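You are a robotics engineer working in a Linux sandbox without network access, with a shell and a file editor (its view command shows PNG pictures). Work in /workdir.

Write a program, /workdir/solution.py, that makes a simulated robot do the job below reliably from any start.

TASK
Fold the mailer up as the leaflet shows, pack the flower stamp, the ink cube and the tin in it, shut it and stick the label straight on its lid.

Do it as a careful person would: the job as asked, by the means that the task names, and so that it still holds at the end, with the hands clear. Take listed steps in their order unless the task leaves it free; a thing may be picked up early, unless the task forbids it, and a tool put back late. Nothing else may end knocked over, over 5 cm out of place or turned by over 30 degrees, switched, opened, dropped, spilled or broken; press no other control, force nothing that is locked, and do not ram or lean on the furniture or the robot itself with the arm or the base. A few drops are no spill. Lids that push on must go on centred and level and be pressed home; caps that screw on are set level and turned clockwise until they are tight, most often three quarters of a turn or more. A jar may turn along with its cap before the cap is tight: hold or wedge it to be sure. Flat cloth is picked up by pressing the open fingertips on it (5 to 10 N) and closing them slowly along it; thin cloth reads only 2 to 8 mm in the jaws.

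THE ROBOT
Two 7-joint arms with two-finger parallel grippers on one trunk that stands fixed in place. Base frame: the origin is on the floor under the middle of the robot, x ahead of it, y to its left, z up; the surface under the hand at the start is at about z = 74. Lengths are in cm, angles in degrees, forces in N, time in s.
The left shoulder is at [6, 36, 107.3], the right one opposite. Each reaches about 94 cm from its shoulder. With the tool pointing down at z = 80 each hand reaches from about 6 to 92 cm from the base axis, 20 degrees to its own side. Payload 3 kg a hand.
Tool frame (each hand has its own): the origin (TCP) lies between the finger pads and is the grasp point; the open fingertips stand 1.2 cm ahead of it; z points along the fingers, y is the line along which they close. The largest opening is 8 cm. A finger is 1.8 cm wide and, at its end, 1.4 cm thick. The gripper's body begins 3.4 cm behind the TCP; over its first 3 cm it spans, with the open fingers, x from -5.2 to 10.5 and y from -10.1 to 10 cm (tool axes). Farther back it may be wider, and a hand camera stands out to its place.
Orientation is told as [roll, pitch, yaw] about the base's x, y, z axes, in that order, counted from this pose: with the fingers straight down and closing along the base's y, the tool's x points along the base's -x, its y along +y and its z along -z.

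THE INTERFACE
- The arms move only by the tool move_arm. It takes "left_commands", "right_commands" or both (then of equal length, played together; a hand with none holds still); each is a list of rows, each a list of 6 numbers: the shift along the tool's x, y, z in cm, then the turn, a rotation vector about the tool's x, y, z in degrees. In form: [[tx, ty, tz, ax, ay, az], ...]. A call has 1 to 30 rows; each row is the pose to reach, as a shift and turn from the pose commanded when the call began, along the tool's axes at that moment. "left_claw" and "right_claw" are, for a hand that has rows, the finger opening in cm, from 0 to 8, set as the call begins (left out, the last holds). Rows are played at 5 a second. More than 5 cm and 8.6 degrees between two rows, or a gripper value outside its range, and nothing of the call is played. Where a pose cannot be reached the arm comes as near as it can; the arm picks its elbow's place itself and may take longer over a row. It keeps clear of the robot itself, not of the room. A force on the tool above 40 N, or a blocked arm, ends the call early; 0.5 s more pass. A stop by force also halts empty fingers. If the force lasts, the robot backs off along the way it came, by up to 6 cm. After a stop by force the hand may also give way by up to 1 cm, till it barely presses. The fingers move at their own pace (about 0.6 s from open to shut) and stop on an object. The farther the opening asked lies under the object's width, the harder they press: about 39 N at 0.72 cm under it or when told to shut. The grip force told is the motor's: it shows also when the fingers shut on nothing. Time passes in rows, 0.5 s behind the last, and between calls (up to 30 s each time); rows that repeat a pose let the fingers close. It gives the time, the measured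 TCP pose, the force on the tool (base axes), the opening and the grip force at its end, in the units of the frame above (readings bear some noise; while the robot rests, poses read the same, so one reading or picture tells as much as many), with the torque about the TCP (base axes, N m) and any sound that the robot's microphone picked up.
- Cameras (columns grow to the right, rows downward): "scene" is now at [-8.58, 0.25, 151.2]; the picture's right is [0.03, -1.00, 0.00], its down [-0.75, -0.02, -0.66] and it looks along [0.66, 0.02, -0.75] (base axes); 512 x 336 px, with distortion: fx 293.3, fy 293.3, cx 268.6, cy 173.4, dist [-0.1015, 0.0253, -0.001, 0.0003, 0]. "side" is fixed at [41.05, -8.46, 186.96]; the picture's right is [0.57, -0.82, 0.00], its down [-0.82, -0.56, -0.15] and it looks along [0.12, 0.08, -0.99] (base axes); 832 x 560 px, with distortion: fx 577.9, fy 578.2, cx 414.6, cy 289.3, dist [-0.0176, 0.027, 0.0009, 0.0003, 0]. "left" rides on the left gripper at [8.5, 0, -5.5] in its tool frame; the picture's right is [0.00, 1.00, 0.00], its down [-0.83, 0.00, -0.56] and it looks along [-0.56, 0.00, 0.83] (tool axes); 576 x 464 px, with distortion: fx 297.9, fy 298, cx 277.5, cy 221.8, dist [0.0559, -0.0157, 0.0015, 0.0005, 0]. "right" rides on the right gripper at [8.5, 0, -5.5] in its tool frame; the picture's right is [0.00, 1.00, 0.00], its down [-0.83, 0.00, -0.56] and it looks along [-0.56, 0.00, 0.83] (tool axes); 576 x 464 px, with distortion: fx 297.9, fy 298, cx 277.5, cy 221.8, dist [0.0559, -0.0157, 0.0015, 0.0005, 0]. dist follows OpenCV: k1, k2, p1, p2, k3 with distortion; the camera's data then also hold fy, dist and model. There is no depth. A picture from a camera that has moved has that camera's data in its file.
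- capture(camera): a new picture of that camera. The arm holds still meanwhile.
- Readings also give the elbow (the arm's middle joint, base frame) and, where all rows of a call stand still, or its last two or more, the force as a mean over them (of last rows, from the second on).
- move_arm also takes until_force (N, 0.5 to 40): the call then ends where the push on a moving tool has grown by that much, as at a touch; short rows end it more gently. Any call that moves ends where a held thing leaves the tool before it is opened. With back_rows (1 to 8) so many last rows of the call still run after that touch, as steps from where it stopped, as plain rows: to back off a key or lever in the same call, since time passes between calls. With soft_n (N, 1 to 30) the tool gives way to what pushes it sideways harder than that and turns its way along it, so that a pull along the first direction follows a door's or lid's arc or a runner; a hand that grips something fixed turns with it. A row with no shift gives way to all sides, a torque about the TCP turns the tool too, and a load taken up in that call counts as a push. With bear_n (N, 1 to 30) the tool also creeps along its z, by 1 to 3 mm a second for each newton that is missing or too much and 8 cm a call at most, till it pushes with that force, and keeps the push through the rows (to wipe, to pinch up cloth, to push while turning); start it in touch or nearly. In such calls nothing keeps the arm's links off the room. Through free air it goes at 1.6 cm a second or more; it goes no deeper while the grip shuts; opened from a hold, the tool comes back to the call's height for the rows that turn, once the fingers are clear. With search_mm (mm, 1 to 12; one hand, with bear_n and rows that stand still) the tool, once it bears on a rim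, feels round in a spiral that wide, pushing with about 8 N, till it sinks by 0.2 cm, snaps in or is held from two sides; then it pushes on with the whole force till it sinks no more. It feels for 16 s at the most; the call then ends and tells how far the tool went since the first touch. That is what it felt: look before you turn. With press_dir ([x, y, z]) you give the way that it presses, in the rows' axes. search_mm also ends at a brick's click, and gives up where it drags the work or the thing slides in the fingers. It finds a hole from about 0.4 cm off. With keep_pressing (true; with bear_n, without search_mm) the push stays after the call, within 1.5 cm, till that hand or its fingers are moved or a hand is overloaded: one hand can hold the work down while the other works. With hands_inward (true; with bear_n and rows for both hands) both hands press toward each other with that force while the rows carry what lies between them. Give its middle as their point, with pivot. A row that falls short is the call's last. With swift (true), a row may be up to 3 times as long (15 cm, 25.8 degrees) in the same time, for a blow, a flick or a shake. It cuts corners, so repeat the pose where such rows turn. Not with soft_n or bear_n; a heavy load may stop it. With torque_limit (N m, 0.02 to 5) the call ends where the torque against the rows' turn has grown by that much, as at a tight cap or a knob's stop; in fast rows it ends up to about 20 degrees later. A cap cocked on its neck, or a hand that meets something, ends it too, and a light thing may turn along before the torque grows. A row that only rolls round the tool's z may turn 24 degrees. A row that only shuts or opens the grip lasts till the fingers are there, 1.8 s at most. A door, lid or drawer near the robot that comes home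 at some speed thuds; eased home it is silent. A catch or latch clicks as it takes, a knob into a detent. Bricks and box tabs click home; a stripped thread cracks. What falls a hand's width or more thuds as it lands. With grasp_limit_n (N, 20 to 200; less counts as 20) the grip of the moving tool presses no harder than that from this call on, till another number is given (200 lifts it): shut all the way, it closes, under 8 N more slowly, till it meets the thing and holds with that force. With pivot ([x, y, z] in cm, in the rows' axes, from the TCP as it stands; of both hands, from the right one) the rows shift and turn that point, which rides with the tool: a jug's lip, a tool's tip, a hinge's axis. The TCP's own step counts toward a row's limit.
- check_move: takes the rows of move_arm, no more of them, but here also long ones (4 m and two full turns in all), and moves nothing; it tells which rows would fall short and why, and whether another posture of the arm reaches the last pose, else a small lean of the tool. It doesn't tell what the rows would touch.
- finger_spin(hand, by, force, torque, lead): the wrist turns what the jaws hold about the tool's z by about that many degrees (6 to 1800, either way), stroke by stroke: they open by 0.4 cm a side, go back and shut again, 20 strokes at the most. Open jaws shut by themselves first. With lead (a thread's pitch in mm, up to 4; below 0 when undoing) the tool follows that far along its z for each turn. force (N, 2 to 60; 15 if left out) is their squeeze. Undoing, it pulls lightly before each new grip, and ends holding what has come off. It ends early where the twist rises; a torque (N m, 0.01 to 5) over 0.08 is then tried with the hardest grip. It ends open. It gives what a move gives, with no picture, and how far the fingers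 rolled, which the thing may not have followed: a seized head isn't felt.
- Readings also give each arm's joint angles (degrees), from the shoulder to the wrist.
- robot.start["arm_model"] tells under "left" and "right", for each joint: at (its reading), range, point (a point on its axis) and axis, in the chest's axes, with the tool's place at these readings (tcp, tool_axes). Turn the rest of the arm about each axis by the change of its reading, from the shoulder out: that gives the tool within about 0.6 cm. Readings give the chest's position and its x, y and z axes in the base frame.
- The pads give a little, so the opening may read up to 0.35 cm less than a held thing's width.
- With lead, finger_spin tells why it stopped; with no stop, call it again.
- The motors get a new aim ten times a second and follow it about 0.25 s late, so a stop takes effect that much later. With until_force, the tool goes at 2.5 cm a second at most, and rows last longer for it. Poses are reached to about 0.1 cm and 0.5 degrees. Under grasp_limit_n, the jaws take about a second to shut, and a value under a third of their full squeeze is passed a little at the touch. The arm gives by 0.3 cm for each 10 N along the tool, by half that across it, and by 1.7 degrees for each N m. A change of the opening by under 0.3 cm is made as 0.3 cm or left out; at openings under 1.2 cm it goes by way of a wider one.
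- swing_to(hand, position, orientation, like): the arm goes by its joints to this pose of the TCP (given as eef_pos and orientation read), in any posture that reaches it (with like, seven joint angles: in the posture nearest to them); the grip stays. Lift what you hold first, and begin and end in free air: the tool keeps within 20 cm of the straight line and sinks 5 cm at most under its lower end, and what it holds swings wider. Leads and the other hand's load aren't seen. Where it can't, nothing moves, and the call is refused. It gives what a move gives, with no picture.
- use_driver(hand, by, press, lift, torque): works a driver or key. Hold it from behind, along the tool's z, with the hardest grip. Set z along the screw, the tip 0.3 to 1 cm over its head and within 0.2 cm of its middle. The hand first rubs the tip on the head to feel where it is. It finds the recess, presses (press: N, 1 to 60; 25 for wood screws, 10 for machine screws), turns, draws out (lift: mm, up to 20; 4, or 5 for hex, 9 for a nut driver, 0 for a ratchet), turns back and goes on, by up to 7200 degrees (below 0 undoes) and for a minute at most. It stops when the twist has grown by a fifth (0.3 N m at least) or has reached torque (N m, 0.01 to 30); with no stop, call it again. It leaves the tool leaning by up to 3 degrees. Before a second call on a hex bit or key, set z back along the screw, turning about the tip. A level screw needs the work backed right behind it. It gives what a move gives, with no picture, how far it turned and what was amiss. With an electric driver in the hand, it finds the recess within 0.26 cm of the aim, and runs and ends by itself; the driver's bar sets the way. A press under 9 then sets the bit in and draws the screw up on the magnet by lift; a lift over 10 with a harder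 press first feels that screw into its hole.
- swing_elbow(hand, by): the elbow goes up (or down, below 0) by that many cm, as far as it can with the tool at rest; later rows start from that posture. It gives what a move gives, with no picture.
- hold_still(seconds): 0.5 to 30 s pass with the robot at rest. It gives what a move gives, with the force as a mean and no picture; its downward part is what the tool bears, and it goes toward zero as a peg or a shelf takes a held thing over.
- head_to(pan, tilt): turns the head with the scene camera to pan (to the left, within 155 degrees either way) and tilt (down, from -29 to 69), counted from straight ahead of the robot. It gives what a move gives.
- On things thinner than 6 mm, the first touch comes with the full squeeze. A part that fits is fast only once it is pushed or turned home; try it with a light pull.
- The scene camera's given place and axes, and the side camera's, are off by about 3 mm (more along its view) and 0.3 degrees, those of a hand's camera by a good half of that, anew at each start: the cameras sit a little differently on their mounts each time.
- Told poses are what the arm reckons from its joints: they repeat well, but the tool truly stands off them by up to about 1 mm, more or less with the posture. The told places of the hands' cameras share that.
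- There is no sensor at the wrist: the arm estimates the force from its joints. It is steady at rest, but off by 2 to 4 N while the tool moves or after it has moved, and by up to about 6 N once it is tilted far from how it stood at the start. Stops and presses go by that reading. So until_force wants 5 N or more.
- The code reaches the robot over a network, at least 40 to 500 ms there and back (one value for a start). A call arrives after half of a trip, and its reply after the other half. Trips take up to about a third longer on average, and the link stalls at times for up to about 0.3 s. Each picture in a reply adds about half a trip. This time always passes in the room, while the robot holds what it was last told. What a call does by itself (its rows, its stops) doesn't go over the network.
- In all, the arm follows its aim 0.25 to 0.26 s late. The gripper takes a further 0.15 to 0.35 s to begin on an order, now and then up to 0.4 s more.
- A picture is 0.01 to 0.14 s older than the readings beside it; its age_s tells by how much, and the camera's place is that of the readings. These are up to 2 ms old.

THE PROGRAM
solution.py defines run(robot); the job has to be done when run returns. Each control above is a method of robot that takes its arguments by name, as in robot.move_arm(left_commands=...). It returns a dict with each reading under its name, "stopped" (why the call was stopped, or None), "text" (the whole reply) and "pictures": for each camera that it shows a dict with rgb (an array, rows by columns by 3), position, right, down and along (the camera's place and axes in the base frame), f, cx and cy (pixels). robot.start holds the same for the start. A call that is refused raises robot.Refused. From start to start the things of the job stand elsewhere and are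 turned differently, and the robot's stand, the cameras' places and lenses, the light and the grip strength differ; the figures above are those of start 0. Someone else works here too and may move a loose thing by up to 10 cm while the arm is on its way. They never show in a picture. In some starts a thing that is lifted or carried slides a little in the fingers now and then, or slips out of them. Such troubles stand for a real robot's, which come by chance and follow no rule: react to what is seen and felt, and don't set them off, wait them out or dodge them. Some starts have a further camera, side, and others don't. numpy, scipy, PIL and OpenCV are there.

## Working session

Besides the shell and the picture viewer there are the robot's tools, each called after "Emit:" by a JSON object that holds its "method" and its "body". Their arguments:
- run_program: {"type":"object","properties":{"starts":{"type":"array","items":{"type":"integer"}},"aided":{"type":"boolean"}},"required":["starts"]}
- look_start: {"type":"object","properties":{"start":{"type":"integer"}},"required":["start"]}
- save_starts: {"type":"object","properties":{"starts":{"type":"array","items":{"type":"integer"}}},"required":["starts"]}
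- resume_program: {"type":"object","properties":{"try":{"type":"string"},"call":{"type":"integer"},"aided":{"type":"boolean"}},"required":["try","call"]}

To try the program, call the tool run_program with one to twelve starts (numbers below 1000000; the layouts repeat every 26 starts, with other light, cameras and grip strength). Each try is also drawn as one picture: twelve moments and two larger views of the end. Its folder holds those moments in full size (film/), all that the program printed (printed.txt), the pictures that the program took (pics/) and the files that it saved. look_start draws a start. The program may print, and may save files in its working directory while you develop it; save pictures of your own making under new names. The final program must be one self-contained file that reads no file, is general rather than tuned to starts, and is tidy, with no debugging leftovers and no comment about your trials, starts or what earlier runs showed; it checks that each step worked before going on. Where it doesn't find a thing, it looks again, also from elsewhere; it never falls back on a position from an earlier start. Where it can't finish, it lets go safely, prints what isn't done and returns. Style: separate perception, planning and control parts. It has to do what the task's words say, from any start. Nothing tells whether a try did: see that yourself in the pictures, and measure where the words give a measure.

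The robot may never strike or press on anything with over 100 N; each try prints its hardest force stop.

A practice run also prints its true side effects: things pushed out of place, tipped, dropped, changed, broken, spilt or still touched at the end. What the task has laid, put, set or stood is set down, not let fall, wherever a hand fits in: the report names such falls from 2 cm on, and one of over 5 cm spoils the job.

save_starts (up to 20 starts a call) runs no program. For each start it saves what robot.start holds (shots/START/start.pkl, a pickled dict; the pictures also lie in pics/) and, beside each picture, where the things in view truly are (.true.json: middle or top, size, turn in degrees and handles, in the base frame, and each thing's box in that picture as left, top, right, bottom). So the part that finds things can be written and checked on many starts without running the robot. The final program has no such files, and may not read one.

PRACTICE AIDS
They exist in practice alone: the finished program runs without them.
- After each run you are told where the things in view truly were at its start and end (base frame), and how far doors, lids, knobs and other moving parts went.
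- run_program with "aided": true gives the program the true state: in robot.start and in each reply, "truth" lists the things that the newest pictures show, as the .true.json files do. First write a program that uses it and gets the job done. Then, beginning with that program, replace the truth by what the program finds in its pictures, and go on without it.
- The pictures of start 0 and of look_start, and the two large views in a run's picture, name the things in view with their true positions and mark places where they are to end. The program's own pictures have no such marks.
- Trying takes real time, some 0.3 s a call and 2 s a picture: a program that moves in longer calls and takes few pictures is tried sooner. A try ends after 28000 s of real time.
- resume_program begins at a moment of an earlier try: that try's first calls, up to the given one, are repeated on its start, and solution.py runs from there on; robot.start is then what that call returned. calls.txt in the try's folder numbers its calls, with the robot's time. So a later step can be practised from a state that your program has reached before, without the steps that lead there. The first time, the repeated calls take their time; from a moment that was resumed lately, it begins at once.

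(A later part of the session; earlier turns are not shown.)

```bash
cd /workdir; cat src/a_geo.py src/bc_plan.py src/bd_poses.py
```

```text
import re
from collections import namedtuple
from contextlib import suppress

import numpy as np
import cv2
from scipy.optimize import least_squares
from scipy.spatial.transform import Rotation
import pickle, traceback  #DEV
np.set_printoptions(precision=2, suppress=True, linewidth=200)  #DEV
_log = open('log.txt', 'w'); _print = print  #DEV
def print(*a): _print(*a, file=_log, flush=True)  #DEV


class Trouble(Exception):
    """A step could not be done."""


# ---------------------------------------------------------------------------
# Geometry
# ---------------------------------------------------------------------------

X, Y, Z = np.eye(3)
TOOL_DOWN = np.diag([-1.0, 1.0, -1.0])
OUTWARD = {'left': 1.0, 'right': -1.0}      # along the base's y
OTHER = {'left': 'right', 'right': 'left'}
SHOULDER = {'left': np.array([6.0, 36.0]), 'right': np.array([6.0, -36.0])}
TIP = 1.2                   # from the TCP to the fingertips
PALM = 3.4                  # from the TCP back to the gripper's body
FINGER = 0.9                # half a finger's width
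THICK = 1.4                 # a finger's thickness at its end


def vec(*v):
    return np.array(v, float)


def unit(v):
    return np.asarray(v, float) / np.linalg.norm(v)


def turn(axis, degrees):
    return Rotation.from_rotvec(unit(axis) * np.radians(degrees)).as_matrix()


def heading(v):
    return np.degrees(np.arctan2(v[1], v[0]))


def wrapped(degrees, middle=0.0, period=360.0):
    return (degrees - middle + period / 2) % period - period / 2 + middle


def steps(a, b, most):
    """Evenly spaced values after a, up to b."""
    return np.linspace(a, b, int(np.ceil(abs(b - a) / most)) + 1)[1:]


class Pose:
    def __init__(self, p=(0, 0, 0), R=None):
        self.p = np.array(p, float)
        self.R = np.eye(3) if R is None else R

    def __matmul__(self, other):
        if isinstance(other, Pose):
            return Pose(self.p + self.R @ other.p, self.R @ other.R)
        return np.asarray(other, float) @ self.R.T + self.p

    def inverse(self):
        return Pose(-self.R.T @ self.p, self.R.T)

    def shifted(self, v):
        return Pose(self.p + v, self.R)

    def backed(self, distance):
        return self.shifted(-distance * self.R[:, 2])

    def turned(self, point, axis, degrees):
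        G = turn(axis, degrees)
        return Pose(point + G @ (self.p - point), G @ self.R)

    def near(self, other, distance, degrees):
        return np.linalg.norm(self.p - other.p) < distance and abs(wrapped(self.yaw - other.yaw)) < degrees

    @property
    def yaw(self):
        return heading(self.R[:, 0])


def flat_pose(x, y, z, yaw):
    return Pose((x, y, z), turn(Z, yaw))


def tool(point, camera, lean=(0, 0), at=(0, 0, 0)):
    """Tool pose with its fingers down and its camera toward `camera`, leant by `lean` (degrees
    toward x and y) and placed so that the tool's point `at` lies on `point`."""
    R = turn(Z, heading(camera) - 180) @ TOOL_DOWN
    R = Rotation.from_rotvec(np.radians([-lean[1], lean[0], 0])).as_matrix() @ R
    return Pose(np.asarray(point, float) - R @ np.asarray(at, float), R)


def standing(pose, opening, height):
    """The pose, raised or lowered till the lowest corner of its fingertips is at that height."""
    corners = [(x, y, TIP) for x in (-FINGER, FINGER) for y in (-opening / 2 - THICK, opening / 2 + THICK)]
    return pose.shifted((height - (pose @ corners)[:, 2].min()) * Z)


def lean_and_yaw(R, hand):
    """Splits a tool's turn into a lean (rotation vector) and a yaw within that wrist's range."""
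    axis = np.cross(-Z, R[:, 2])
    size = np.linalg.norm(axis)
    lean = axis / max(size, 1e-9) * np.arctan2(size, -R[2, 2])
    upright = Rotation.from_rotvec(-lean).as_matrix() @ R @ TOOL_DOWN
    return lean, wrapped(heading(upright[:, 0]), -90 * OUTWARD[hand])


def turn_between(a, b, hand):
    """Lean and yaw at a, and their changes on the way to b."""
    (lean_a, yaw_a), (lean_b, yaw_b) = lean_and_yaw(a.R, hand), lean_and_yaw(b.R, hand)
    short_way = wrapped(yaw_b - yaw_a)
    return lean_a, yaw_a, lean_b - lean_a, short_way if abs(short_way) < 20 else yaw_b - yaw_a


def between(a, b, share, hand):
    lean, yaw, more_lean, more_yaw = turn_between(a, b, hand)
    R = Rotation.from_rotvec(lean + more_lean * share).as_matrix() @ turn(Z, yaw + more_yaw * share) @ TOOL_DOWN
    return Pose(a.p + (b.p - a.p) * share, R)


def rows_needed(a, b, hand, step, swing):
    _, _, more_lean, more_yaw = turn_between(a, b, hand)
    angle = 1.05 * np.hypot(np.degrees(np.linalg.norm(more_lean)), more_yaw)
    return max(1, int(np.ceil(max(np.linalg.norm(b.p - a.p) / step, angle / swing) - 1e-6)))


# ---------------------------------------------------------------------------
# Planning: where the work is done
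# ---------------------------------------------------------------------------

BOARD_SHIFT = 3.8           # little enough to leave the board in its place
WORK_YAW = -90.0            # the front wall faces the robot
# Zones (x from, to, y from, to) in the blank's frame that the card or the hands need. The hands pass over
# the low board, but not over the feeder. The left half is folded at one place, the rest at a second.
BLANK_ZONES = [(-21.5, 21.5, -6, 6), (-14, 14, -12, 22), (-8, 8, 22, 29.5)]
FIRST_LOW_ZONES = BLANK_ZONES + [(-25.3, -21, -2, 6)]
FIRST_HIGH_ZONES = BLANK_ZONES + [(0, 23, -14, 10), (20, 28.3, -1.5, 3)]
SECOND_LOW_ZONES = [(-11, 22, -12, 12)]
SECOND_HIGH_ZONES = [(0, 26, -14, -4), (0, 34, -4, 2.5), (0, 32, 2.5, 12), (0, 19, 12, 16)]
PICKING_ZONES = [(-24.2, 0, -5, 17), (-19.6, 0, -16, 0)]      # a hand that picks here would touch the box
PACKING_ZONES = [(-14, 15, -7, 8)]


def footprint(pose, size):
    ticks = np.linspace(-0.5, 0.5, 9)
    return (pose @ [(size[0] * a, size[1] * b, 0) for a in ticks for b in ticks])[:, :2]


def on_table(stand):
    return flat_pose(stand[0], stand[1], TABLE, stand[2])


def intrusion(zones, stands, points, margin=1.5):
    """For each stand (x, y, yaw) of the blank, how deep the points come into its zones."""
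    stands = np.asarray(stands, float)
    dx, dy = (points[:, k] - stands[..., k, None] for k in (0, 1))
    cos, sin = np.cos(np.radians(stands[..., 2:])), np.sin(np.radians(stands[..., 2:]))
    x, y = cos * dx + sin * dy, cos * dy - sin * dx
    depths = [np.minimum(np.minimum(x - x0, x1 - x), np.minimum(y - y0, y1 - y)).max(axis=-1) for x0, x1, y0, y1 in zones]
    return np.maximum(np.max(depths, axis=0) + margin, 0)


class Room:
    """What stands round the mailer."""

    def __init__(self, edge, leaflet, board, label):
        self.edge, self.leaflet = edge, leaflet
        self.set_board(board)
        self.feeder = footprint(label @ Pose((0, FEEDER_BEHIND - 1, 0)), np.add(FEEDER_SIZE, (0, 2)))

    def set_board(self, board):
        self.board, self.items = footprint(board, BOARD_SIZE), footprint(board, (0, 17))

    def make_room(self, box):
        """The shift of the board, if one is needed, that frees the blank at `box` and leaves most room for the work."""
        def cramped(shift):
            board = self.board + shift[:2]
            overlap = intrusion(BLANK_ZONES, (*box.p[:2], box.yaw), board, margin=0.3)
            return 20 * overlap + self.rated_places(board)[0][1] + 1.5 * shift.any() + max(self.edge - board[:, 0].min(), 0)

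        return min([np.zeros(3)] + [turn(Z, a) @ Y * BOARD_SHIFT for a in range(-60, 61, 20)], key=cramped)

    def crowding(self, box):
        return sum(intrusion(BLANK_ZONES, (*box.p[:2], box.yaw), points, 1) ** 2 for points in (self.board, self.feeder))

    def places(self):
        return [place for place, _ in self.rated_places(self.board)]

    def rated_places(self, board):
        """The two places that leave the hands most room within their reach, each with how cramped it is."""
        grids = np.meshgrid(np.arange(38, 54, 0.5), np.arange(-20, 18, 0.5), (0, -6, -12))
        x, y, skew = (grid.ravel() for grid in grids)
        stands = np.column_stack([x, y, WORK_YAW + skew])

        def over(excess):
            return np.maximum(excess, 0) ** 2

        first = (intrusion(FIRST_LOW_ZONES, stands, board) ** 2 + intrusion(FIRST_HIGH_ZONES, stands, self.feeder) ** 2
                 + 3 * over(41.5 + 0.6 * np.maximum(abs(y) - 8, 0) - x) + 3 * over(x - 49.5 + 0.6 * np.maximum(abs(y + 4) - 7, 0))
                 + 2 * over(self.edge + 7 - x) + over(x + 33 - self.leaflet) + 0.02 * (x - 46) ** 2 + 0.01 * (y + 3) ** 2 + 0.25 * abs(skew))
        second = (intrusion(SECOND_LOW_ZONES, stands, board) ** 2 + intrusion(SECOND_HIGH_ZONES, stands, self.feeder) ** 2
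                  + 3 * over(39 + 0.4 * np.maximum(abs(y - 2) - 6, 0) - x) + 3 * over(x - 50) + 3 * over(abs(y - 4) - 12)
                  + 2 * over(self.edge + 7.5 - x) + 0.03 * (x - 47) ** 2 + 0.01 * (y - 1) ** 2 + 0.4 * abs(skew))
        self.costs = first.min(), second.min()  #DEV
        return [(on_table(stands[cost.argmin()]), cost.min()) for cost in (first, second)]

    def crowds_hand(self, box, thing):
        """Whether a hand that picks this thing up would touch the box, which could be slid away from it."""
        point = thing.p[None, :2]
        cramped = intrusion(PICKING_ZONES, (*box.p[:2], box.yaw), point, margin=0) > 0.5
        return cramped and not self.packing_place(box, point).near(box, 1.5, 4)

    def packing_place(self, box, things):
        """The place near `box` that leaves the hand room to pick things up at these points."""
        stands = np.array([(box.p[0] + dx, box.p[1] + dy, box.yaw) for dx in range(-4, 5) for dy in range(-14, 1)])
        x, y = stands[:, :2].T
        cost = (intrusion(PICKING_ZONES, stands, things, 1) ** 2 + 3 * intrusion(PACKING_ZONES, stands, self.feeder) ** 2
                + 3 * np.maximum(max(self.edge + 7, 44) - x, 0) ** 2 + 0.005 * ((x - box.p[0]) ** 2 + (y - box.p[1]) ** 2))
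        return on_table(stands[cost.argmin()])

    def way(self, start, goal):
        """Poses by which the blank is drawn from start to goal without sweeping anything along."""
        a, b = vec(*start.p[:2], wrapped(start.yaw, goal.yaw)), vec(*goal.p[:2], goal.yaw)
        shifts = np.arange(-12, 12.1, 2)
        stops = np.array([(a + b) / 2 + (dx, dy, share * (b - a)[2])
                          for dx in shifts for dy in shifts for share in (-0.5, -0.25, 0, 0.25, 0.5)])[:, None]
        shares = np.linspace(0.125, 1, 8)[:, None]
        ways = np.concatenate([a + (stops - a) * shares, stops + (b - stops) * shares], axis=1)
        leaflet = np.column_stack([np.full(21, self.leaflet), np.linspace(-30, 30, 21)])
        cost = sum(intrusion(BLANK_ZONES, ways, points) ** 2 for points in (self.board, self.feeder, leaflet)).sum(axis=1)
        cost += (np.maximum(max(self.edge + 7, 40) - ways[..., 0], 0) ** 2).sum(axis=1)
        cost += 0.01 * (((stops[:, 0] - (a + b) / 2) * (1, 1, 0.2)) ** 2).sum(axis=1)
        self.costs += (cost.min(),)  #DEV
        return [on_table(stand) for stand in ways[cost.argmin()]]


# ---------------------------------------------------------------------------
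# Planning: the arms' postures
# ---------------------------------------------------------------------------

class Limb:
    """One arm's joints, as the robot tells them at the start."""

    def __init__(self, start, hand):
        self.hand, self.model = hand, start['arm_model'][hand]
        self.chest = Pose(start['chest position'], np.transpose(start['chest axes']))

    def forward(self, joints):
        """The tool's pose, the elbow's height, and its spread: the degrees by which it is swung outward from its highest place."""
        model, link, points = self.model, self.chest, []
        for point, axis, angle in zip(np.array(model['point']), model['axis'], np.subtract(joints, model['at'])):
            points.append(link @ point)
            link = link @ Pose().turned(point, axis, angle)
        elbow, along = points[3] - points[0], unit(points[4] - points[0])
        across = unit(np.cross(Z, along))
        spread = OUTWARD[self.hand] * heading((elbow @ np.cross(along, across), elbow @ across))
        return link @ Pose(model['tcp'], np.transpose(model['tool_axes'])), points[3][2], spread

    def posture(self, pose, spread):
        """The joint angles that reach a pose with the fingers about down, at that spread and with the wrist unwound."""
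        def misfit(change):
            reached, _, its_spread = self.forward(plain + change)
            return [*reached.p - pose.p, *30 * (reached.R - pose.R).ravel(), 0.1 * (its_spread - spread)]

        sign, (low, high) = OUTWARD[self.hand], np.transpose(self.model['range'])
        toward = -sign * heading(pose.p[:2] - SHOULDER[self.hand])
        roll = toward + sign * lean_and_yaw(pose.R, self.hand)[1] + spread / 2
        twist = 85 * np.sign(spread)
        plain = np.clip((toward - twist, abs(spread), twist, 140, -spread, 50, roll), low + 2, high - 2)
        return plain + least_squares(misfit, np.zeros(7), bounds=(low + 1 - plain, high - 1 - plain), max_nfev=30).x


# ---------------------------------------------------------------------------
# Planning: poses of the hands, in the blank's frame unless they are given a thing's pose
# ---------------------------------------------------------------------------

SIDE = {'left': -1.0, 'right': 1.0}         # along the blank's x, as it lies for the work
EAR_OPENING = 6.0
FLAP = 6.3                                  # from a side flap's edge to the crease that it is lifted round
LID_TOP = HEIGHT + 0.2
LABEL_LEAN = 52                             # as flat as the table lets the hand lie
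LABEL_X = 2.0                               # the leaflet shows the label this far right of the lid's middle
PEEL_BAR = -1.35                            # where the label leaves the feeder, from the label's middle
Item = namedtuple('Item', 'width height period place')      # period: degrees between two grips that are alike
ITEMS = {'flower stamp': Item(5.0, 1.8, 180, (2.2, -2.6)),
         'ink cube': Item(3.4, 1.8, 90, (-3.1, -2.6)),
         'tin': Item(4.4, 1.7, 10, (-0.8, 1.35))}


def looking(target, camera, height, slant):
    """A pose that high over the target from which the hand camera sees it at that slant."""
    return tool(target + ((height + 5.5) * np.tan(np.radians(slant)) - 8.5) * unit(camera) + height * Z, camera)


def side_views(box):
    """For both hands, a way to where their cameras see the whole mailer."""
    return {hand: [looking(box @ (0, 4, 0), sign * Y, 28, 38)] for hand, sign in OUTWARD.items()}


def waiting_pose(box, hand, like):
    """A pose in free air on the hand's own side of the blank, turned as `like` is."""
    camera = turn(Z, lean_and_yaw(box.R @ like.R, hand)[1]) @ -X
    place = vec(np.clip(box.p[0], 48, 56), box.p[1] + 29 * OUTWARD[hand], box.p[2] + 22)
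    return box.inverse() @ tool(place, camera)


def board_hold(board):
    """Fingertips between the things on the board."""
    spot = max(board @ [(0, y, 1) for y in (-4.2, 4.2)], key=lambda spot: np.linalg.norm(spot[:2] - SHOULDER['left']))
    return tool(spot, max((sign * board.R[:, 1] for sign in (1, -1)), key=lambda v: v @ vec(-0.5, 1, 0)), at=(0, 0, TIP))


def edge_ways(on_edge, length, beyond, floor, last):
    """Three ways for a fingertip that presses on a flat panel's edge: up with that edge, round behind the
    panel when it has sprung back, and over till the panel is folded by `last`."""
    def on_arc(angle, radius, under=0.0):
        a = np.radians(angle)
        return on_edge(radius * np.cos(a) - beyond, floor + radius * np.sin(a) - under)

    up = [on_arc(a, length - np.interp(a, [0, 8, 25, 45, 64], [0.35, 0.35, 0.5, 0.5, 0.35])) for a in steps(0, 64, 4)]
    behind = [on_arc(62, length + 1), on_arc(35, length + 1.5), on_arc(15, length + 1.2), on_arc(15, length + 0.7, 0.9)]
    over = [on_arc(a, np.interp(a, [70, 100], [length, length - 1.2]), np.interp(a, [15, 25, 70, 100], [0.9, 1.2, 1.2, 0]))
            for a in steps(10, last, 7)]
    return up + up[-1:] * 5, behind, over


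def front_lift(box):
    """For the flat blank as it lies: the hand that lifts the front wall, the other hand's hold on the base, and
    on_edge(out, height), which puts the lifting fingertip that far from the crease and that high."""
    worker = 'right' if box.R[1, 1] > -0.05 else 'left'
    outward, ahead, _ = box.R.T @ (OUTWARD[worker] * Y)
    x = 5.0 * np.sign(outward) if abs(outward) > 0.5 else -3.0 * np.sign(box.R[0, 0])
    hold = standing(tool((x - 4.5 * outward, 3.4, 0), Y, (-14 * outward, 30), at=(FINGER, 0, TIP)), 0, CARD + 1)

    def on_edge(out, height):
        lean = np.interp(out, [1.0, 4.0], [17, 0]) * vec(outward, min(1.3 * ahead, 0))
        pose = tool((x, -DEPTH - out, height), -Y, lean, at=(-FINGER, 0, TIP))
        return pose.shifted(-THICK * abs(np.sin(np.radians(lean[0]))) * Z)

    return worker, hold, on_edge


def front_grip(lean):
    """Pinches the front wall and holds it upright."""
    return tool((5.0, -DEPTH, HEIGHT - 1.2), X, (lean, 0))


def carried_base(grip, angle):
    """The grip on the front wall, with the base folded up from the back wall by that angle."""
    return grip.turned(FRONT_CREASE, X, 0.7 * angle).turned(BACK_CREASE, X, -angle)


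def back_hold():
    return standing(tool((-9.0, 11.5, 0), Y, (-3, 33), at=(FINGER, 0, TIP)), 0, CARD + 1)


def flap_hold(hand):
    """On the left the hand keeps off the lid's wing, on the right it keeps off the feeder."""
    s = SIDE[hand]
    return standing(tool((-18.5 if hand == 'left' else 17.0, -1.0, 0), s * X, (s * 12, 0), at=(FINGER, 0, TIP)), 5.5, CARD + 1)


def front_push(angle, opening):
    """The outside of a finger against the front wall. Open jaws keep the hand off the back wall."""
    a = np.radians(angle)
    radius, under = np.interp(angle, [70, 100], [FRONT, 5.0]), np.interp(angle, [70, 100], [1.1, 0])
    return tool((4.0, -DEPTH - radius * np.cos(a), radius * np.sin(a) - under + CARD), X, (10, 0),
                at=(0, -opening / 2 - THICK, TIP))


def behind_tuck(angle):
    """Fingers behind the far end of the back wall, lid and tuck flap, while these are still in one plane."""
    a = np.radians(angle)
    return tool((3.0, DEPTH + 23.4 * np.cos(a), 23.4 * np.sin(a) - 2.6), Y, (0, np.interp(angle, [55, 85], [0, 48])),
                at=(-FINGER, 0, TIP))


def back_push(angle):
    point = on_panel({'back': angle}, 'back', 3.0, DEPTH + 5.3, -CARD / 2)
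    return tool(point, Y, (0, np.interp(angle, [86, 148], [48, 5])), at=(-FINGER, 0, TIP))


def ear_push(hand, wall, angle):
    """A finger behind an ear that is folded by `angle`. At the back the hand leans past the lid's wing.
    The finger first slides toward the crease: else it tips the wall over till the ear's edge jams on the flap."""
    s, name = SIDE[hand], f'{hand} {wall} ear'

    def along(*values):
        return np.interp(angle, [-16, 0, 25, 50, 70, 95, 125, 150], values)

    if wall == 'back':
        skew, radius = along(93, 93, 86, 74, 62, 52, 38, 20), along(5.1, 5.1, 4.7, 4.3, 4.2, 4.2, 4.4, 4.6)
        outward, ahead = along(28, 28, 31, 33, 34, 34, 29, 14), along(-5, 1, 3, 0, -2, -3, -6, -10)
    else:
        skew, radius = along(-38, -36, -30, -24, -18, -12, -10, -10), along(4.4, 4.4, 3.8, 3.5, 3.8, 4.3, 4.6, 4.7)
        outward, ahead = along(6, 6, 8, 10, 10, 12, 14, 15), along(-6, -6, -6, -4, -2, 0, 2, 4)
    panel = panel_poses({wall: along(84, 84, 84, 84, 84, 84, 82, 79), name: angle})[name]
    point = panel @ vec(s * (EAR_X + radius), (1 if wall == 'back' else -1) * (DEPTH + 2.4), 0)
    pose = tool((*point[:2], 2.4), turn(Z, s * skew) @ -Y, (s * outward, ahead), at=(0, -s * EAR_OPENING / 2, TIP))
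    inward = unit(panel.R[:, 2] * (1, 1, 0))
    return pose.shifted(-FINGER * abs(inward @ pose.R[:, 0]) * inward)


def behind_wing(hand, angle):
    """A finger behind the lid's flat wing, with the back wall at that angle."""
    s = SIDE[hand]
    point = on_panel({'back': angle}, f'{hand} wing', s * 11.8, 19.5, -CARD / 2)
    return tool(point, s * X, (s * 35, 0), at=(0, -s * 4.0, TIP))


def before_front(hand, gap, height=4.2):
    s = SIDE[hand]
    return tool((s * 7.0, -DEPTH - gap, height), -Y, at=(-FINGER, -s * EAR_OPENING / 2, TIP))


def wall_finger(hand, out, height, opening=0.0, lean=0.0, across=THICK):
    """Jaws across a side wall, with the corner of the fingertips that lies `across` inward of the
    inner pad at that distance from the middle and that height."""
    s = SIDE[hand]
    return tool((s * out, -1.0, height), -Y, (s * lean, 0), at=(0, s * (opening / 2 + across), TIP))


def behind_side(hand, out, height, opening, lean=0.0):
    """Jaws across a side wall, the outer pad against its outside."""
    return wall_finger(hand, out + CARD / 2, height, opening, lean, -opening)


def side_push(hand, angle):
    a = np.radians(angle)
    return behind_side(hand, WIDTH + 5.3 * np.cos(a), 5.3 * np.sin(a), 5.0, 40)


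def inner_grip(hand, angle):
    """Pinches a side's inner wall, with the outer wall raised by that angle (from 4 on)."""
    def inner_wall(outer):
        folds = {f'{hand} outer': outer, f'{hand} top': 6, f'{hand} inner': 80 - 0.8 * (outer - 4)}
        return panel_poses(folds)[f'{hand} inner']

    grip = tool(inner_wall(4) @ vec(SIDE[hand] * (FLAP_EDGE - 1.2), -1.0, CARD / 2), -Y)
    return inner_wall(angle) @ inner_wall(4).inverse() @ grip


def wall_hold(hand):
    """Fingertips over the top of a finished side wall, the hand turned clear of the lid's wing."""
    s = SIDE[hand]
    outward = turn(Z, -s * 15) @ (s * X)
    return tool((s * (WIDTH - 0.235), -3.8, SIDE_TOP + 1), outward, 38 * outward[:2], at=(FINGER, 0, TIP))


def top_at(place, name, board):
    """The point over that place where a thing's top is, standing on the board or on the table."""
    on_board = np.all(abs((board.inverse() @ vec(*place[:2], 0))[:2]) < np.divide(BOARD_SIZE, 2))
    return vec(*place[:2], (BOARD_TOP if on_board else TABLE) + ITEMS[name].height)


def searching_pose(near, box):
    """The left hand's camera over a point, with the hand within reach and clear of the upright lid."""
    pose = looking(near, vec(-0.6, 0.8, 0), 24, 26)
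    return pose.shifted(vec(max(46 - pose.p[0], 0), max(box.p[1] + 22 - pose.p[1], 0), 0))


def item_grip(name, item):
    """The left hand's grip on a thing. Close to its shoulder the arm reaches only with the hand leaning outward."""
    outward = (item.p - (*SHOULDER['left'], 0)) * (1, 1, 0)
    lean = np.clip(2.5 * (31.5 - np.linalg.norm(outward)), 0, 20)
    facing = outward if lean > 0 else vec(-0.8, 0.6, 0)
    camera = max((turn(Z, item.yaw + 90 + a) @ X for a in range(0, 360, ITEMS[name].period)), key=lambda v: v @ facing)
    return tool(item.p - 1.1 * Z, camera, lean * unit(outward)[:2], at=(0, 0, TIP))


def beside_box(height):
    """From here a hand passes in front of the lid's wing into the box."""
    return tool((-25.5, -3.5, height), -Y, at=(0, 0, TIP))


def in_box(name):
    """Holds a thing over its place, as low as the walls let the hand come. At the back it leans off the lid."""
    x, y = ITEMS[name].place
    return tool((x, y, 2.2), -Y, (0, -9), at=(0, 0, TIP)) if y > 0 else tool((x, y, 1.95), -Y, at=(0, 0, TIP))


def over_base(point):
    return abs(point[0]) < WIDTH and abs(point[1]) < DEPTH


def wing_push(hand, angle):
    """A finger behind a wing of the upright lid, which gives way a little."""
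    s, a = SIDE[hand], np.radians(angle)
    give = np.interp(angle, [0, 20, 50, 90, 120, 150], [0, 0.8, 0.6, 0, -0.4, -1.0])
    radius = np.interp(angle, [0, 60, 90, 120], [4.3, 4.3, 4.6, 4.3])
    point = vec(s * (WING_X + radius * np.cos(a)), DEPTH - radius * np.sin(a) - give, HEIGHT + 5.5)
    return tool(point, -Y, (s * 75, 0), at=(FINGER * np.interp(angle, [70, 110], [1, -1]), -s * THICK, TIP))


def on_tuck(hand, lid, tuck, lean, along, across):
    """Shut jaws on the tuck flap, `along` from its crease. The fingertips touch it `across` ahead of their middle."""
    s = SIDE[hand]
    point = on_panel({'back': 90, 'lid': lid, 'tuck': tuck}, 'tuck', s * 3.3, 23.51 + along, -CARD / 2)
    return tool(point, s * X, (0, -lean), at=(0, -s * across, TIP))


def tuck_ways(hand):
    """Four ways. The first tilts the lid, the second brings the fingertips onto the tuck flap's edge, the third
    folds the flap by pushing that edge toward the lid's hinge. The last lowers the lid and leads the flap inside
    the front wall: a finger's tip holds the flap in while its shoulder bears on the crease."""
    creasing = (22, 13, 13), (17, 28, 16), (12, 45, 16), (9, 62, 16), (8, 80, 16), (9, 97, 16)
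    lowering = ((15, 108, 10, 3.9), (20, 112, -5, 3.8), (30, 113, -20, 3.7), (38, 113, -13, 3.6), (46, 114, -7, 3.4),
                (54, 116, -2, 3.2), (60, 116, 0, 3.0), (66, 112, 0, 2.8), (73, 103, 0, 2.7))
    return ([on_tuck(hand, lid, max(lid / 5, 0), 0, TUCK - 1, -THICK) for lid in steps(-21, 27, 6)],
            [on_tuck(hand, 24, 4, 8, TUCK, -0.35)],
            [on_tuck(hand, *fold, TUCK, -0.35) for fold in creasing],
            [on_tuck(hand, *fold, THICK) for fold in lowering])


def on_lid(hand, angle):
    s = SIDE[hand]
    point = on_panel({'back': 90, 'lid': angle}, 'lid', s * 6.6, 20.0, -CARD / 2)
    return tool(point, s * X, (s * 28, 0), at=(FINGER, s * THICK, TIP))


def label_hand(label):
    """The hand that can pinch the label from the front, and its joint angles for that and over the lid."""
    out = -label.R[:, 1]
    if np.linalg.norm((label.p + 19 * out)[:2] - SHOULDER['left']) < 79.5:
        return 'left', (60, 55, -4, 75, -65, 35, 15), (64, 20, -9, 135, -100, 33, 58)
    flipped = wrapped(heading(SHOULDER['right'] - label.p[:2]) - heading(out)) < 3
    pinching = (20, 22, -20, 138, 140, 28, -60) if flipped else (5, 20, 0, 140, -135, 30, -110)
    return 'right', pinching, (47, 19, 3, 138, -105, 35, -123)


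def label_pinch(label, along, height):
    return label @ tool((0, along, height), -X, (0, -LABEL_LEAN), at=(0, 0, TIP))


def label_peel(label, length):
    """Holds the label's free end with that length peeled off the feeder."""
    slope = np.radians(np.interp(length, [0, 2], [38, 52]))
    return label_pinch(label, PEEL_BAR + length - (1.6 + length) * np.cos(slope), (1.6 + length) * np.sin(slope))


def label_laid(height):
    """Holds the label's near end that high over the lid, while its far end stays on its place."""
    reach = np.sqrt(6.7 ** 2 - (1.08 * height) ** 2)
    return tool((LABEL_X, 4.0 - reach, LID_TOP + height), -X, (0, -LABEL_LEAN), at=(0, 0, TIP))


def label_pin(hand):
    return standing(tool((LABEL_X, 2.0, 0), Y, (SIDE[hand] * 8, 20), at=(FINGER, 0, TIP)), 0, LID_TOP + 1)
```

```bash
cd /workdir; for s in 52 56 61 76 91 97; do echo "== $s"; grep -E "swung [0-9]|elbow|refused" runs/067_start$s/log.txt | cut -c1-150; done
```

```text
== 52
   swung 19.9 l None [-73  58  93 128 -62  72  16] [-74  55  92 128 -60  70  15]
   swung 24.0 r None [-78  58  93 129 -62  72 -97] [-78  55  93 129 -61  71 -97]
   elbow r 35 60.0 59 [ 0.07  0.03 -0.02]
   elbow l 76 60.0 62 [ 0.07 -0.07  0.08]
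   elbow l 38 60.0 58 [0.03 0.02 0.01]
   elbow r 71 60.0 61 [-0.13  0.09 -0.09]
   elbow r 40 60.0 60 [-0.14  0.07 -0.16]
   swung 265.3 l None [ 13 -10   0 148   0  41  53] [ 12  -9   0 148   0  41  52]
   swung 293.4 l None [-84  58 101 142 -62  71 -30] [-84  57 101 142 -60  70 -31]
   swung 476.2 r None [ 14  -9   0 147   0  41  52] [ 12  -9   1 147   0  42  51]
   swung 502.9 r None [-82  58 100 142 -62  71  57] [-83  56 100 142 -60  69  56]
   elbow l 76 55.0 55 [ 0.02 -0.02  0.02]
   elbow l 66 55.0 55 [-0.03  0.01  0.03]
   swung 707.4 r None [ 14  -9   0 147   0  41  13] [ 12  -9   2 147   0  42  13]
== 56
   swung 21.2 l None [-63  58  92 127 -62  72  55] [-63  54  91 127 -59  70  54]
   swung 25.4 r None [ -90   58   95  132  -62   72 -136] [ -90   56   95  132  -61   71 -136]
   elbow r 38 60.0 59 [ 0.1  -0.08 -0.02]
   elbow l 79 60.0 61 [-0.05 -0.02  0.01]
   elbow l 38 60.0 59 [ 0.04 -0.02 -0.02]
   elbow r 78 60.0 60 [-0.17  0.17 -0.23]
   elbow r 40 60.0 60 [-0.06  0.07 -0.21]
   swung 268.5 l None [ 21  -6   0 144   0  42  60] [ 19  -6   2 144   0  42  60]
   swung 295.6 l None [-72  58  99 139 -62  72 -23] [-72  60  99 139 -63  73 -23]
   elbow l 73 60.0 59 [ 0.01  0.02 -0.1 ]
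   swung 529.0 r None [ 11 -10   0 148   0  41  49] [ 10 -10   1 148   0  41  49]
   swung 556.8 r None [-86  58 101 143 -62  71  54] [-86  56 101 143 -60  69  54]
   elbow l 68 55.0 57 [-0.14  0.03 -0.02]
   swung 787.9 r None [ 11 -10   0 148   0  41  11] [ 10 -10   1 148   0  41  11]
   swung 828.1 r None [-86  58 101 143 -62  71 -18] [-86  57 101 143 -60  70 -19]
   swung 843.8 l None [  7 -11   0 149   0  41   6] [  6 -11   0 149   0  41   6]
   swung 897.0 l None [-91  59 102 144 -62  71 -39] [-91  57 102 144 -61  71 -39]
   swung 955.1 r None [  0  13   0 118   0  47 -63] [  0  13   0 118   0  47 -62]
   swung 962.9 r None [   5   20    0  140 -135   30 -110] [   4    0   -8  138 -164   10 -103]
   swung 979.7 r None [  47   19    3  138 -105   35 -123] [  39    6    5  136  -92   38 -140]
   elbow l 71 60.0 60 [ 0.09  0.01 -0.06]
== 61
   swung 49.3 r None [-75  58  99 140 -62  71  36] [-76  56  99 140 -60  69  35]
   swung 53.9 l None [-100   59  102  144  -61   71 -110] [-100   58  102  145  -61   71 -110]
   elbow l 36 60.0 59 [ 0.1   0.03 -0.01]
   elbow r 74 60.0 61 [ 0.03  0.08 -0.03]
   elbow r 39 60.0 59 [ 0.06  0.05 -0.12]
   swung 260.3 l None [  7 -11   0 149   0  41  47] [  5 -11   1 149   0  41  47]
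   swung 286.1 l None [-91  59 102 144 -62  71 -36] [-91  58 102 144 -61  70 -36]
   swung 450.4 r None [ 23  -5   0 143   0  42  61] [ 21  -5   1 143   0  42  60]
   swung 474.4 r None [-69  58  98 138 -62  72  64] [-69  55  98 138 -60  69  63]
   elbow l 21 55.0 55 [-0.06  0.08  0.08]
== 76
   swung 39.4 r None [-94  58  95 132 -62  72 -22] [-94  55  94 132 -60  70 -23]
   swung 42.5 l None [-58  58  91 125 -62  73 -58] [-58  58  91 125 -62  73 -58]
   elbow r 73 60.0 63 [-0.01  0.04  0.03]
   elbow l 34 60.0 62 [0.09 0.03 0.08]
   elbow r 37 60.0 59 [-0.1   0.03  0.09]
   elbow r 33 60.0 59 [-0.07  0.01  0.05]
   swung 257.4 l None [ 25  -4   0 142   0  42  64] [ 24  -4   1 142   0  42  64]
   swung 282.2 l None [-65  58  97 136 -62  72 -20] [-66  56  97 136 -61  70 -20]
   swung 433.4 r None [ 10 -10   0 149   0  41  48] [  9 -10   0 148   0  41  48]
   swung 457.5 r None [-88  58 101 143 -62  71  53] [-88  56 101 143 -60  70  52]
   elbow l 68 55.0 57 [ 0.06 -0.09  0.06]
   elbow l 71 60.0 60 [ 0.02 -0.12  0.07]
   swung 651.8 r None [ 10 -10   0 149   0  41  10] [  9 -10   0 149   0  41   9]
   swung 688.3 r None [-88  58 101 143 -62  71 -20] [-88  57 101 143 -61  70 -20]
   swung 702.5 l None [  8 -11   0 149   0  41   8] [  7 -11   1 149   0  41   8]
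   swung 748.1 l None [-89  59 101 143 -62  71 -35] [-90  58 102 144 -61  71 -36]
   swung 798.8 r None [ -1   6   0 129   0  44 -65] [ -2   6   1 129   0  44 -64]
   swung 807.9 l None [ 60  55  -4  75 -65  35  15] [ 51  54  10  64 -71  28 -10]
   swung 822.2 l None [  64   20   -9  135 -100   33   58] [ 55   8  -9 133 -97  31  39]
   swung 837.4 r None [ -89   59  101  143  -62   71 -124] [ -89   58  102  144  -61   71 -124]
== 91
   swung 18.9 l None [-105   59  102  144  -61   71   22] [-106   57  102  144  -60   70   22]
   swung 23.2 r None [-67  58  98 137 -62  72 -97] [-67  57  97 137 -61  71 -98]
   elbow r 35 60.0 59 [0.08 0.01 0.04]
   swung 113.8 l None [ -98   59  102  144  -61   71 -135] [ -98   59  102  144  -61   71 -135]
   elbow l 35 60.0 58 [0.11 0.04 0.05]
   elbow r 37 60.0 60 [-0.18  0.08 -0.16]
   swung 254.1 l None [  0 -11   0 150   0  41  40] [  0 -11   0 150   0  41  40]
   swung 279.7 l None [-99  59 102 144 -61  71 -43] [-99  58 102 145 -61  71 -43]
   swung 302.2 l None [-99  59 102 144 -61  71  46] [-99  57 102 145 -60  70  45]
   elbow l 76 60.0 61 [ 0.15 -0.06 -0.03]
== 97
   swung 46.0 r None [-93  59 102 144 -61  71  40] [-94  57 102 144 -60  70  39]
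   swung 50.3 l None [ -83   58  101  142  -62   71 -113] [ -83   58  101  142  -61   71 -113]
   swung 103.8 r None [-93  59 102 144 -61  71 -51] [-94  58 102 144 -61  70 -51]
   elbow l 36 60.0 59 [-0.08  0.01  0.01]
   elbow r 46 60.0 60 [ 0.   -0.05 -0.01]
```

```bash
cd /workdir; cat dev/runmock.py; cat dev/mock.py 2>/dev/null | head -150; ls dev; cat src/d_truth.py | head -80
```

```text
import sys, os, pickle; sys.path.insert(0, '/workdir/dev'); os.chdir('/workdir/tmp')
from mock import Mock
from multiprocessing import Pool
SRC = open('/workdir/solution.py').read().replace("open('log.txt', 'w')", "__import__('sys').stdout")
def one(n):
    g = {}; exec(SRC, g)
    m = Mock(n); g['run'](m); return n, f"{n} ({m.T['mailer']['yaw']:.0f}) t={m.t:.0f} " + m.summary(float(os.environ.get('LIM', 2))), m.segs
if __name__ == '__main__':
    R = Pool(2).map(one, [int(a) for a in sys.argv[1:]] or range(26), 1)
    if os.environ.get('OUT'): pickle.dump({n: g for n, _, g in R}, open(os.environ['OUT'], 'wb'))
    else:
        for r in R: print(r[1])
"""kinematic stand-in for the robot: reach, arm against arm, hands against the room"""
import sys, os, numpy as np
sys.path.insert(0, '/workdir/dev')
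from layouts import layout
from chk import Kin, hand_world, _S, cKDTree, Rot, poly_dist
import pickle
D = np.diag([-1., 1, -1])
def boxdist(P, t, top):
    a = np.radians(t['yaw']); q = (P[:, :2] - t['centre'][:2]) @ np.array([[np.cos(a), -np.sin(a)], [np.sin(a), np.cos(a)]])
    d = np.column_stack([np.abs(q) - np.array(t['size'][:2]) / 2, P[:, 2] - top])
    return np.linalg.norm(np.maximum(d, 0), axis=1) + np.minimum(d.max(1), 0)
class Mock:
    class Refused(Exception): pass
    def __init__(s, n):
        s.start = pickle.load(open(f'/workdir/shots/{n}/start.pkl', 'rb')); s.T = layout(n); s.t = 0; s.tag = ''; s.worst = {}; s.panels = None
        s.K = {h: Kin(s.start['arm_model'][h]) for h in ('left', 'right')}; s.q = {h: s.K[h].at.copy() for h in s.K}
        s.P = {h: (np.array(s.start[h + '_eef_pos']), Rot.from_euler('xyz', s.start[h + '_orientation'], degrees=True).as_matrix() @ D) for h in s.K}
        s.w = {h: 8.0 for h in s.K}; s.cache = {}; s.segs = {}
    def mark(s, tag, hand):
        s.tag = tag
        if os.environ.get('Q') and hand: print(f'{s.t:.0f} {tag} {hand[0]}', np.int32(s.q[hand]), f'tilt {s.K[hand].tilt(s.q[hand]):.0f}')
    seg = None
    def segment(s, hand, spread):
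        f = sys._getframe(2)
        if f.f_code.co_name == 'from_aside': f = f.f_back
        name = f.f_code.co_name
        if name == 'lift_front': name += '.w' if hand == f.f_locals['worker'] else '.h'
        if name == 'crease_ears' and spread == 0: name += '.front'
        if name == 'take_front': name += str(f.f_locals['lean'])
        s.seg = {**(s.seg or {}), hand[0]: name + '.' + hand[0]}
        return float(os.environ.get('TILT', spread)) if spread else 0
    def note(s, what, v):
        k = (s.tag, what); s.worst[k] = min(s.worst.get(k, 1e9), v)
        if s.seg and (what[1] == '.' or what in ('arms', 'hands')):
            k = (s.seg.get(what[0], '-'), what[2:]) if what[1] == '.' else (s.seg.get('l', '') + '+' + s.seg.get('r', ''), what)
            s.segs[k] = min(s.segs.get(k, (1e9, '')), (v, s.tag))
    def read(s, **kw):
        r = dict(t=round(s.t, 1), text='t:', stopped=None, pictures={}); r.update(kw)
        for h, (p, R) in s.P.items():
            r.update({h + '_eef_pos': p.tolist(), h + '_orientation': Rot.from_matrix(R @ D).as_euler('xyz', degrees=True).tolist(), h + '_gripper_width': max(s.w[h], 0.16), h + '_wrist_force': [0, 0, 0], h + '_torque': [0, 0, 0], h + '_finger_force': 25, h + '_joint angles': s.q[h].tolist()})
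        return r
    def check(s, moved):
        for h in s.K:
            if h in moved or h not in s.cache:
                q0 = s.q[h]; s.q[h], e = s.K[h].track(*s.P[h], q0); s.note(h[0] + '.flip', 3 + s.q[h][5] / 5); s.note(h[0] + '.speed', (28 - abs(s.q[h] - q0).max()) / 4)
                s.note(h[0] + '.reach', -e + 3 if e > 0.3 else 9); m = np.minimum(s.q[h] - s.K[h].rng[:, 0], s.K[h].rng[:, 1] - s.q[h]); s.note(f'{h[0]}.j{m.argmin() + 1}', m.min() / 2)
                parts = hand_world(*s.P[h], round(s.w[h] * 2) / 2); A = np.vstack([v[::3] for v in parts.values()]); S = s.K[h].spheres(s.q[h]); s.cache[h] = (A, S, cKDTree(A))
                B = np.vstack([v for k, v in parts.items() if k != 'finger']); s.note(h[0] + '.table', B[:, 2].min() - 74 + 1); s.note(h[0] + '.tip', (parts['finger'][:, 2].min() - 74) * 10 + 3)
                for n, top in (('label feeder', 81.6), ('project board', 76.7)):
                    if n in s.T: s.note(h[0] + '.' + n.split()[1], min(boxdist(A, s.T[n], top).min(), (boxdist(S[:, :3], s.T[n], top) - S[:, 3]).min()))
        j = getattr(s, 'job', None)
        if j and j.box is not None and os.environ.get('PANELS') and j.angles.get('back', 0) > 70:
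            key = (j.box.p.tobytes(), repr(j.angles))
            if s.panels is None or s.panels[0] != key:
                pts = []
                for o in s.outlines(j.box, j.angles):
                    for a, b in zip(o, np.roll(o, -1, 0)): pts += [np.linspace(a + (b - a) * t, o.mean(0), 14) for t in np.linspace(0, 1, int(np.linalg.norm(b - a) / 0.5) + 2)]
                s.panels = (key, cKDTree(np.vstack(pts)))
            for h in moved:
                parts = hand_world(*s.P[h], round(s.w[h] * 2) / 2); S = s.cache[h][1]
                s.note(h[0] + '.CARD', min(s.panels[1].query(np.vstack([v for k, v in parts.items() if k != 'finger']), distance_upper_bound=2)[0].min(), (s.panels[1].query(S[:, :3])[0] - S[:, 3]).min() + 1))
        (A, S, TA), (B, U, TB) = s.cache['left'], s.cache['right']
        s.note('arms', min((np.linalg.norm(S[:, None, :3] - U[None, :, :3], axis=2) - S[:, None, 3] - U[None, :, 3]).min(), (TA.query(U[:, :3])[0] - U[:, 3]).min(), (TB.query(S[:, :3])[0] - S[:, 3]).min()))
        s.note('hands', TA.query(B, distance_upper_bound=4)[0].min() + 1)
    def move_arm(s, until_force=None, **kw):
        rows = {h: kw[h + '_commands'] for h in s.K if h + '_commands' in kw}; P0 = dict(s.P)
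        for h in rows: s.w[h] = kw.get(h + '_claw', s.w[h])
        for n in ('tin', 'ink cube', 'flower stamp'):
            for h in rows:
                if kw.get(h + '_claw') == 0 and np.linalg.norm(s.P[h][0] - s.T[n]['centre']) < 1.6: s.w[h] = s.T[n]['size'][0]
        if kw.get('bear_n') == 9 and 'left' in rows:
            d = P0['left'][1] @ np.array(rows['left'][-1][:3])
            for n in ('project board', 'tin', 'ink cube', 'flower stamp'): s.T[n]['centre'] = list(np.add(s.T[n]['centre'], d))
        for k in range(len(next(iter(rows.values())))):
            for h in rows:
                r = np.array(rows[h][k]); p, R = P0[h]; new = (p + R @ r[:3], R @ Rot.from_rotvec(r[3:], degrees=True).as_matrix())
                assert np.linalg.norm(new[0] - s.P[h][0]) <= 5 and np.degrees(Rot.from_matrix(new[1].T @ s.P[h][1]).magnitude()) <= 8.6, (s.tag, 'row too long')
                s.P[h] = new; low = hand_world(*new, round(s.w[h] * 2) / 2)['finger'][:, 2].min()
                if until_force and low < 74.05:
                    s.P[h] = (new[0] + [0, 0, 74.05 - low], new[1]); s.check(rows); s.t += 1
                    return s.read(stopped='touch', text='t: as was asked')
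            s.t += 0.2; s.check(rows)
        s.t += 0.7
        return s.read(stopped='touch', text='t: as was asked') if until_force and until_force < 9 else s.read()
    def swing_to(s, hand, position, orientation, like):
        s.P[hand] = (np.array(position), Rot.from_euler('xyz', orientation, degrees=True).as_matrix() @ D); q = np.array(like, float)
        s.note(hand[0] + '.SWING', 0 if s.P[hand][0][2] < 94 and 'label' not in s.seg.get('r') else 9); s.q[hand], e = s.K[hand].track(*s.P[hand], q); s.q[hand], e = s.K[hand].track(*s.P[hand], s.q[hand]); s.t += 4; s.check([hand])
        return s.read()
    def swing_elbow(s, hand, by):
        K = s.K[hand]; goal = K.fk(s.q[hand])[2][3][2] + by
        for _ in range(200):
            p0, R0, pts, axs = K.fk(s.q[hand]); n = np.linalg.svd(np.vstack([np.cross(axs, p0 - pts).T, 30 * axs.T]))[2][-1]
            best = min((K.track(*s.P[hand], s.q[hand] + d * n)[0] for d in (3, -3)), key=lambda q: abs(K.fk(q)[2][3][2] - goal))
            if abs(K.fk(best)[2][3][2] - goal) > abs(pts[3][2] - goal) - 0.003: break
            s.q[hand] = best
        s.t += 3; s.check([hand])
        return s.read()
    def hold_still(s, seconds): s.t += seconds + 0.2; return s.read()
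    def summary(s, lim=2.0):
        return '; '.join(f'{t}:{w} {v:.1f}' for (t, w), v in s.worst.items() if v < lim and 'tip' not in w and not ('board' in w and (t in ('hover', 'gripped', '') or 'board slid' in t)) and not ('feeder' in w and t in ('swung', 'at label') and v > 0.5))
arms.py
cam.py
chk.py
e1.py
e2.py
e3.py
e4.py
e5.py
e6.py
fe.py
fitik.py
grid.py
help.py
lab_ik.py
lab_ik2.py
labmock.py
layouts.py
lib0.py
mis.py
mock.py
model.py
pc.py
plan.py
plan2.py
q.py
runmock.py
see.py
show.py
stats.py
sweep.py
tilts.py


NAMES = {'front wall': 'front', 'back wall': 'back', 'lid': 'lid', 'tuck flap': 'tuck'}
for _h in ('left', 'right'):
    for _a, _b in (('outer wall', 'outer'), ('wall top', 'top'), ('inner wall', 'inner'), ('front ear', 'front ear'), ('back ear', 'back ear'), ('lid wing', 'wing')): NAMES[f'{_h} {_a}'] = f'{_h} {_b}'
def things(r):
    t = r.get('truth') or []
    if isinstance(t, dict): t = t['things']
    return {x['name']: x for x in t}
def short(n): return {'front': 'F', 'back': 'B'}.get(n) or (n if ' ' not in n else n[0].upper() + ''.join(w[0] for w in n.split()[1:]))
class Dev:
    seen = {}
    def mock(self): return type(self.arms.robot).__name__ in ('Mock', 'Rec')
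    def true_box(self):
        m = self.arms.robot.T['mailer'] if self.mock() else things(self.arms.reading)['mailer']
        return flat_pose(*m['centre'][:2], 74, m['yaw'])
    def true_item(self, name):
        if not self.mock():
            for t in (things(self.arms.robot.start), things(self.arms.reading)): self.known = {**getattr(self, 'known', {}), **t}
        t = self.arms.robot.T[name] if self.mock() else self.known[name]
        return flat_pose(*t['centre'][:2], t['centre'][2] if name == 'label' else t.get('foot_top_z', (0, 74.9))[1], t['yaw'])
    def true_angles(self):
        for n, t in things(self.arms.reading).items():
            if n[7:] in NAMES: self.seen[NAMES[n[7:]]] = t['now']
        return self.seen
    def trace(self, tag, hand=None):
        if self.mock(): self.arms.robot.mark(tag, hand); return
        r = self.arms.reading; T = things(r); m = T.get('mailer'); self.true_angles()
        guess = ''
        for n, k, sg in (('front wall', 'front ear', -1), ('back wall', 'back ear', 1)):
            for h in ('right', 'left'):
                e = T.get(f'mailer {h} {k}')
                if m and e and 'mailer ' + n not in T and abs(e['now']) < 4:
                    q = flat_pose(*m['centre'], m['yaw']).inverse() @ e['centre']; guess += f" {n[0]}~{np.degrees(np.arctan2(q[2], sg * q[1] - DEPTH)):.0f}"; break
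        if m and T.get('mailer tuck flap', {}).get('now', 0) > 15:
            P = flat_pose(*m['centre'][:2], 74, m['yaw']).inverse(); guess += ' tk' + str((P @ T['mailer tuck flap']['centre'])[1:]) + (f" tip{(P @ (self.arms.pose(hand) @ vec(0, -SIDE[hand] * THICK, TIP)))[1:]}" if hand else '')
        if getattr(self, 'items', 0): guess = ' '.join(f"{n[:3]}{(self.box.inverse() @ T[n]['centre']).round(1)}/{T[n]['tilt']}/{wrapped(T[n]['yaw'] - self.box.yaw):.0f}" for n in ('tin', 'ink cube', 'flower stamp', 'label') if n in T and n in self.items); m = None; T = {}
        print(f"{r['t']:.0f} {tag}:{guess}", m and f"({m['centre'][0]},{m['centre'][1]},{m['centre'][2] - 74:.1f} {m['yaw']:.0f} {m['tilt']})", ' '.join(f"{short(v)}={T['mailer ' + k]['now']:.0f}" for k, v in NAMES.items() if 'mailer ' + k in T and abs(T['mailer ' + k]['now']) > 1.5),
              *([] if hand is None else [f"| {hand[0]} p={(self.box.inverse() @ self.arms.pose(hand)).p} F={(self.box.R.T @ self.arms.force(hand)).round(1)} w={self.arms.opening(hand)}" + (f" H={self.arms.force(OTHER[hand])[2]:.0f}" if abs(self.arms.force(OTHER[hand])[2]) > 4 else '') + f" q={np.array(r[hand + '_joint angles']).astype(int)}"]))
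    def report(self):
        print('   TROUBLE', [l.strip().split(', in ')[-1] if 'line' in l else l for l in traceback.format_exc().split('\n') if 'line' in l or 'Error' in l or 'Trouble:' in l], [np.int32(self.arms.reading[k + "_joint angles"]).tolist() for k in ("left", "right")])
    shots = 0
    def keep(self, cam):
        r = self.arms.shot; self.shots += 1
        pickle.dump(dict(pic=r['pictures'][cam], truth=r.get('truth'), box=self.box and (self.box.p, self.box.R), angles=dict(self.angles), true_angles=dict(self.seen), correction=(self.correction.p, self.correction.R)), open(f'v{self.shots:02d}_{cam}.pkl', 'wb'))
    def pretend(self):
        self.box = self.true_box(); self.label = self.true_item('label'); self.board = self.true_item('project board')
        self.room = Room(*find_table_span(View(self.arms.robot.start['pictures']['scene'])), self.board, self.label) if 'scene' in self.arms.robot.start.get('pictures', {}) else None
    def compare(self, free=()):
        T = things(self.arms.shot)
        if 'mailer' not in T: return print('   look', self.shots, self.box.p[:2], f'{self.box.yaw:.1f}', {short(n): round(self.angles[n]) for n in free})
        m = T['mailer']; true = flat_pose(*m['centre'][:2], 74, m['yaw']); e = true.inverse() @ self.box
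        for n, t in T.items():
            if n[7:] in NAMES: self.seen[NAMES[n[7:]]] = t['now']
        print('   look', self.shots, 'err', e.p[:2], f'{e.yaw:.1f}', ' '.join(f"{short(n)}={self.angles[n]:.0f}/{self.seen.get(n, -99):.0f}" for n in free))
        if np.linalg.norm(e.p) > 0.45 or abs(e.yaw) > 2: print('   BAD LOOK')
    def compare_item(self, name, item):
        t = things(self.arms.shot).get(name)
        print('   see', self.shots, name, item and (t and ((item.p[:2] - t['centre'][:2]), round(wrapped(item.yaw - t['yaw'], 0, 90), 1)) or item.p), '' if item else t)
    def snap(self, cam, name):
        if self.mock(): return
        self.arms.picture(cam); self.keep(cam); print('   snap', self.shots, name)
    def save(self, stage):
        if self.room is None: return
        f = lambda P: [*P.p.round(3).tolist(), *Rotation.from_matrix(P.R).as_rotvec().round(6).tolist()]
        open('states.txt', 'a').write(repr((self.arms.calls, stage[:30], dict(box=f(self.box), board=f(self.board), label=f(self.label), correction=f(self.correction), span=(float(self.room.edge), float(self.room.leaflet)), angles={k: round(float(v), 1) for k, v in self.angles.items()}, pressing=self.arms.pressing))) + '\n')
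    def restore(self, calls, state):
        g = lambda v: Pose(v[:3], Rotation.from_rotvec(v[3:]).as_matrix())
        self.box, self.board, self.label, self.correction = (g(state[k]) for k in ('box', 'board', 'label', 'correction'))
        self.room = Room(*state['span'], self.board, self.label); self.angles = state['angles']; self.arms.pressing = state['pressing']; self.arms.calls = calls
```

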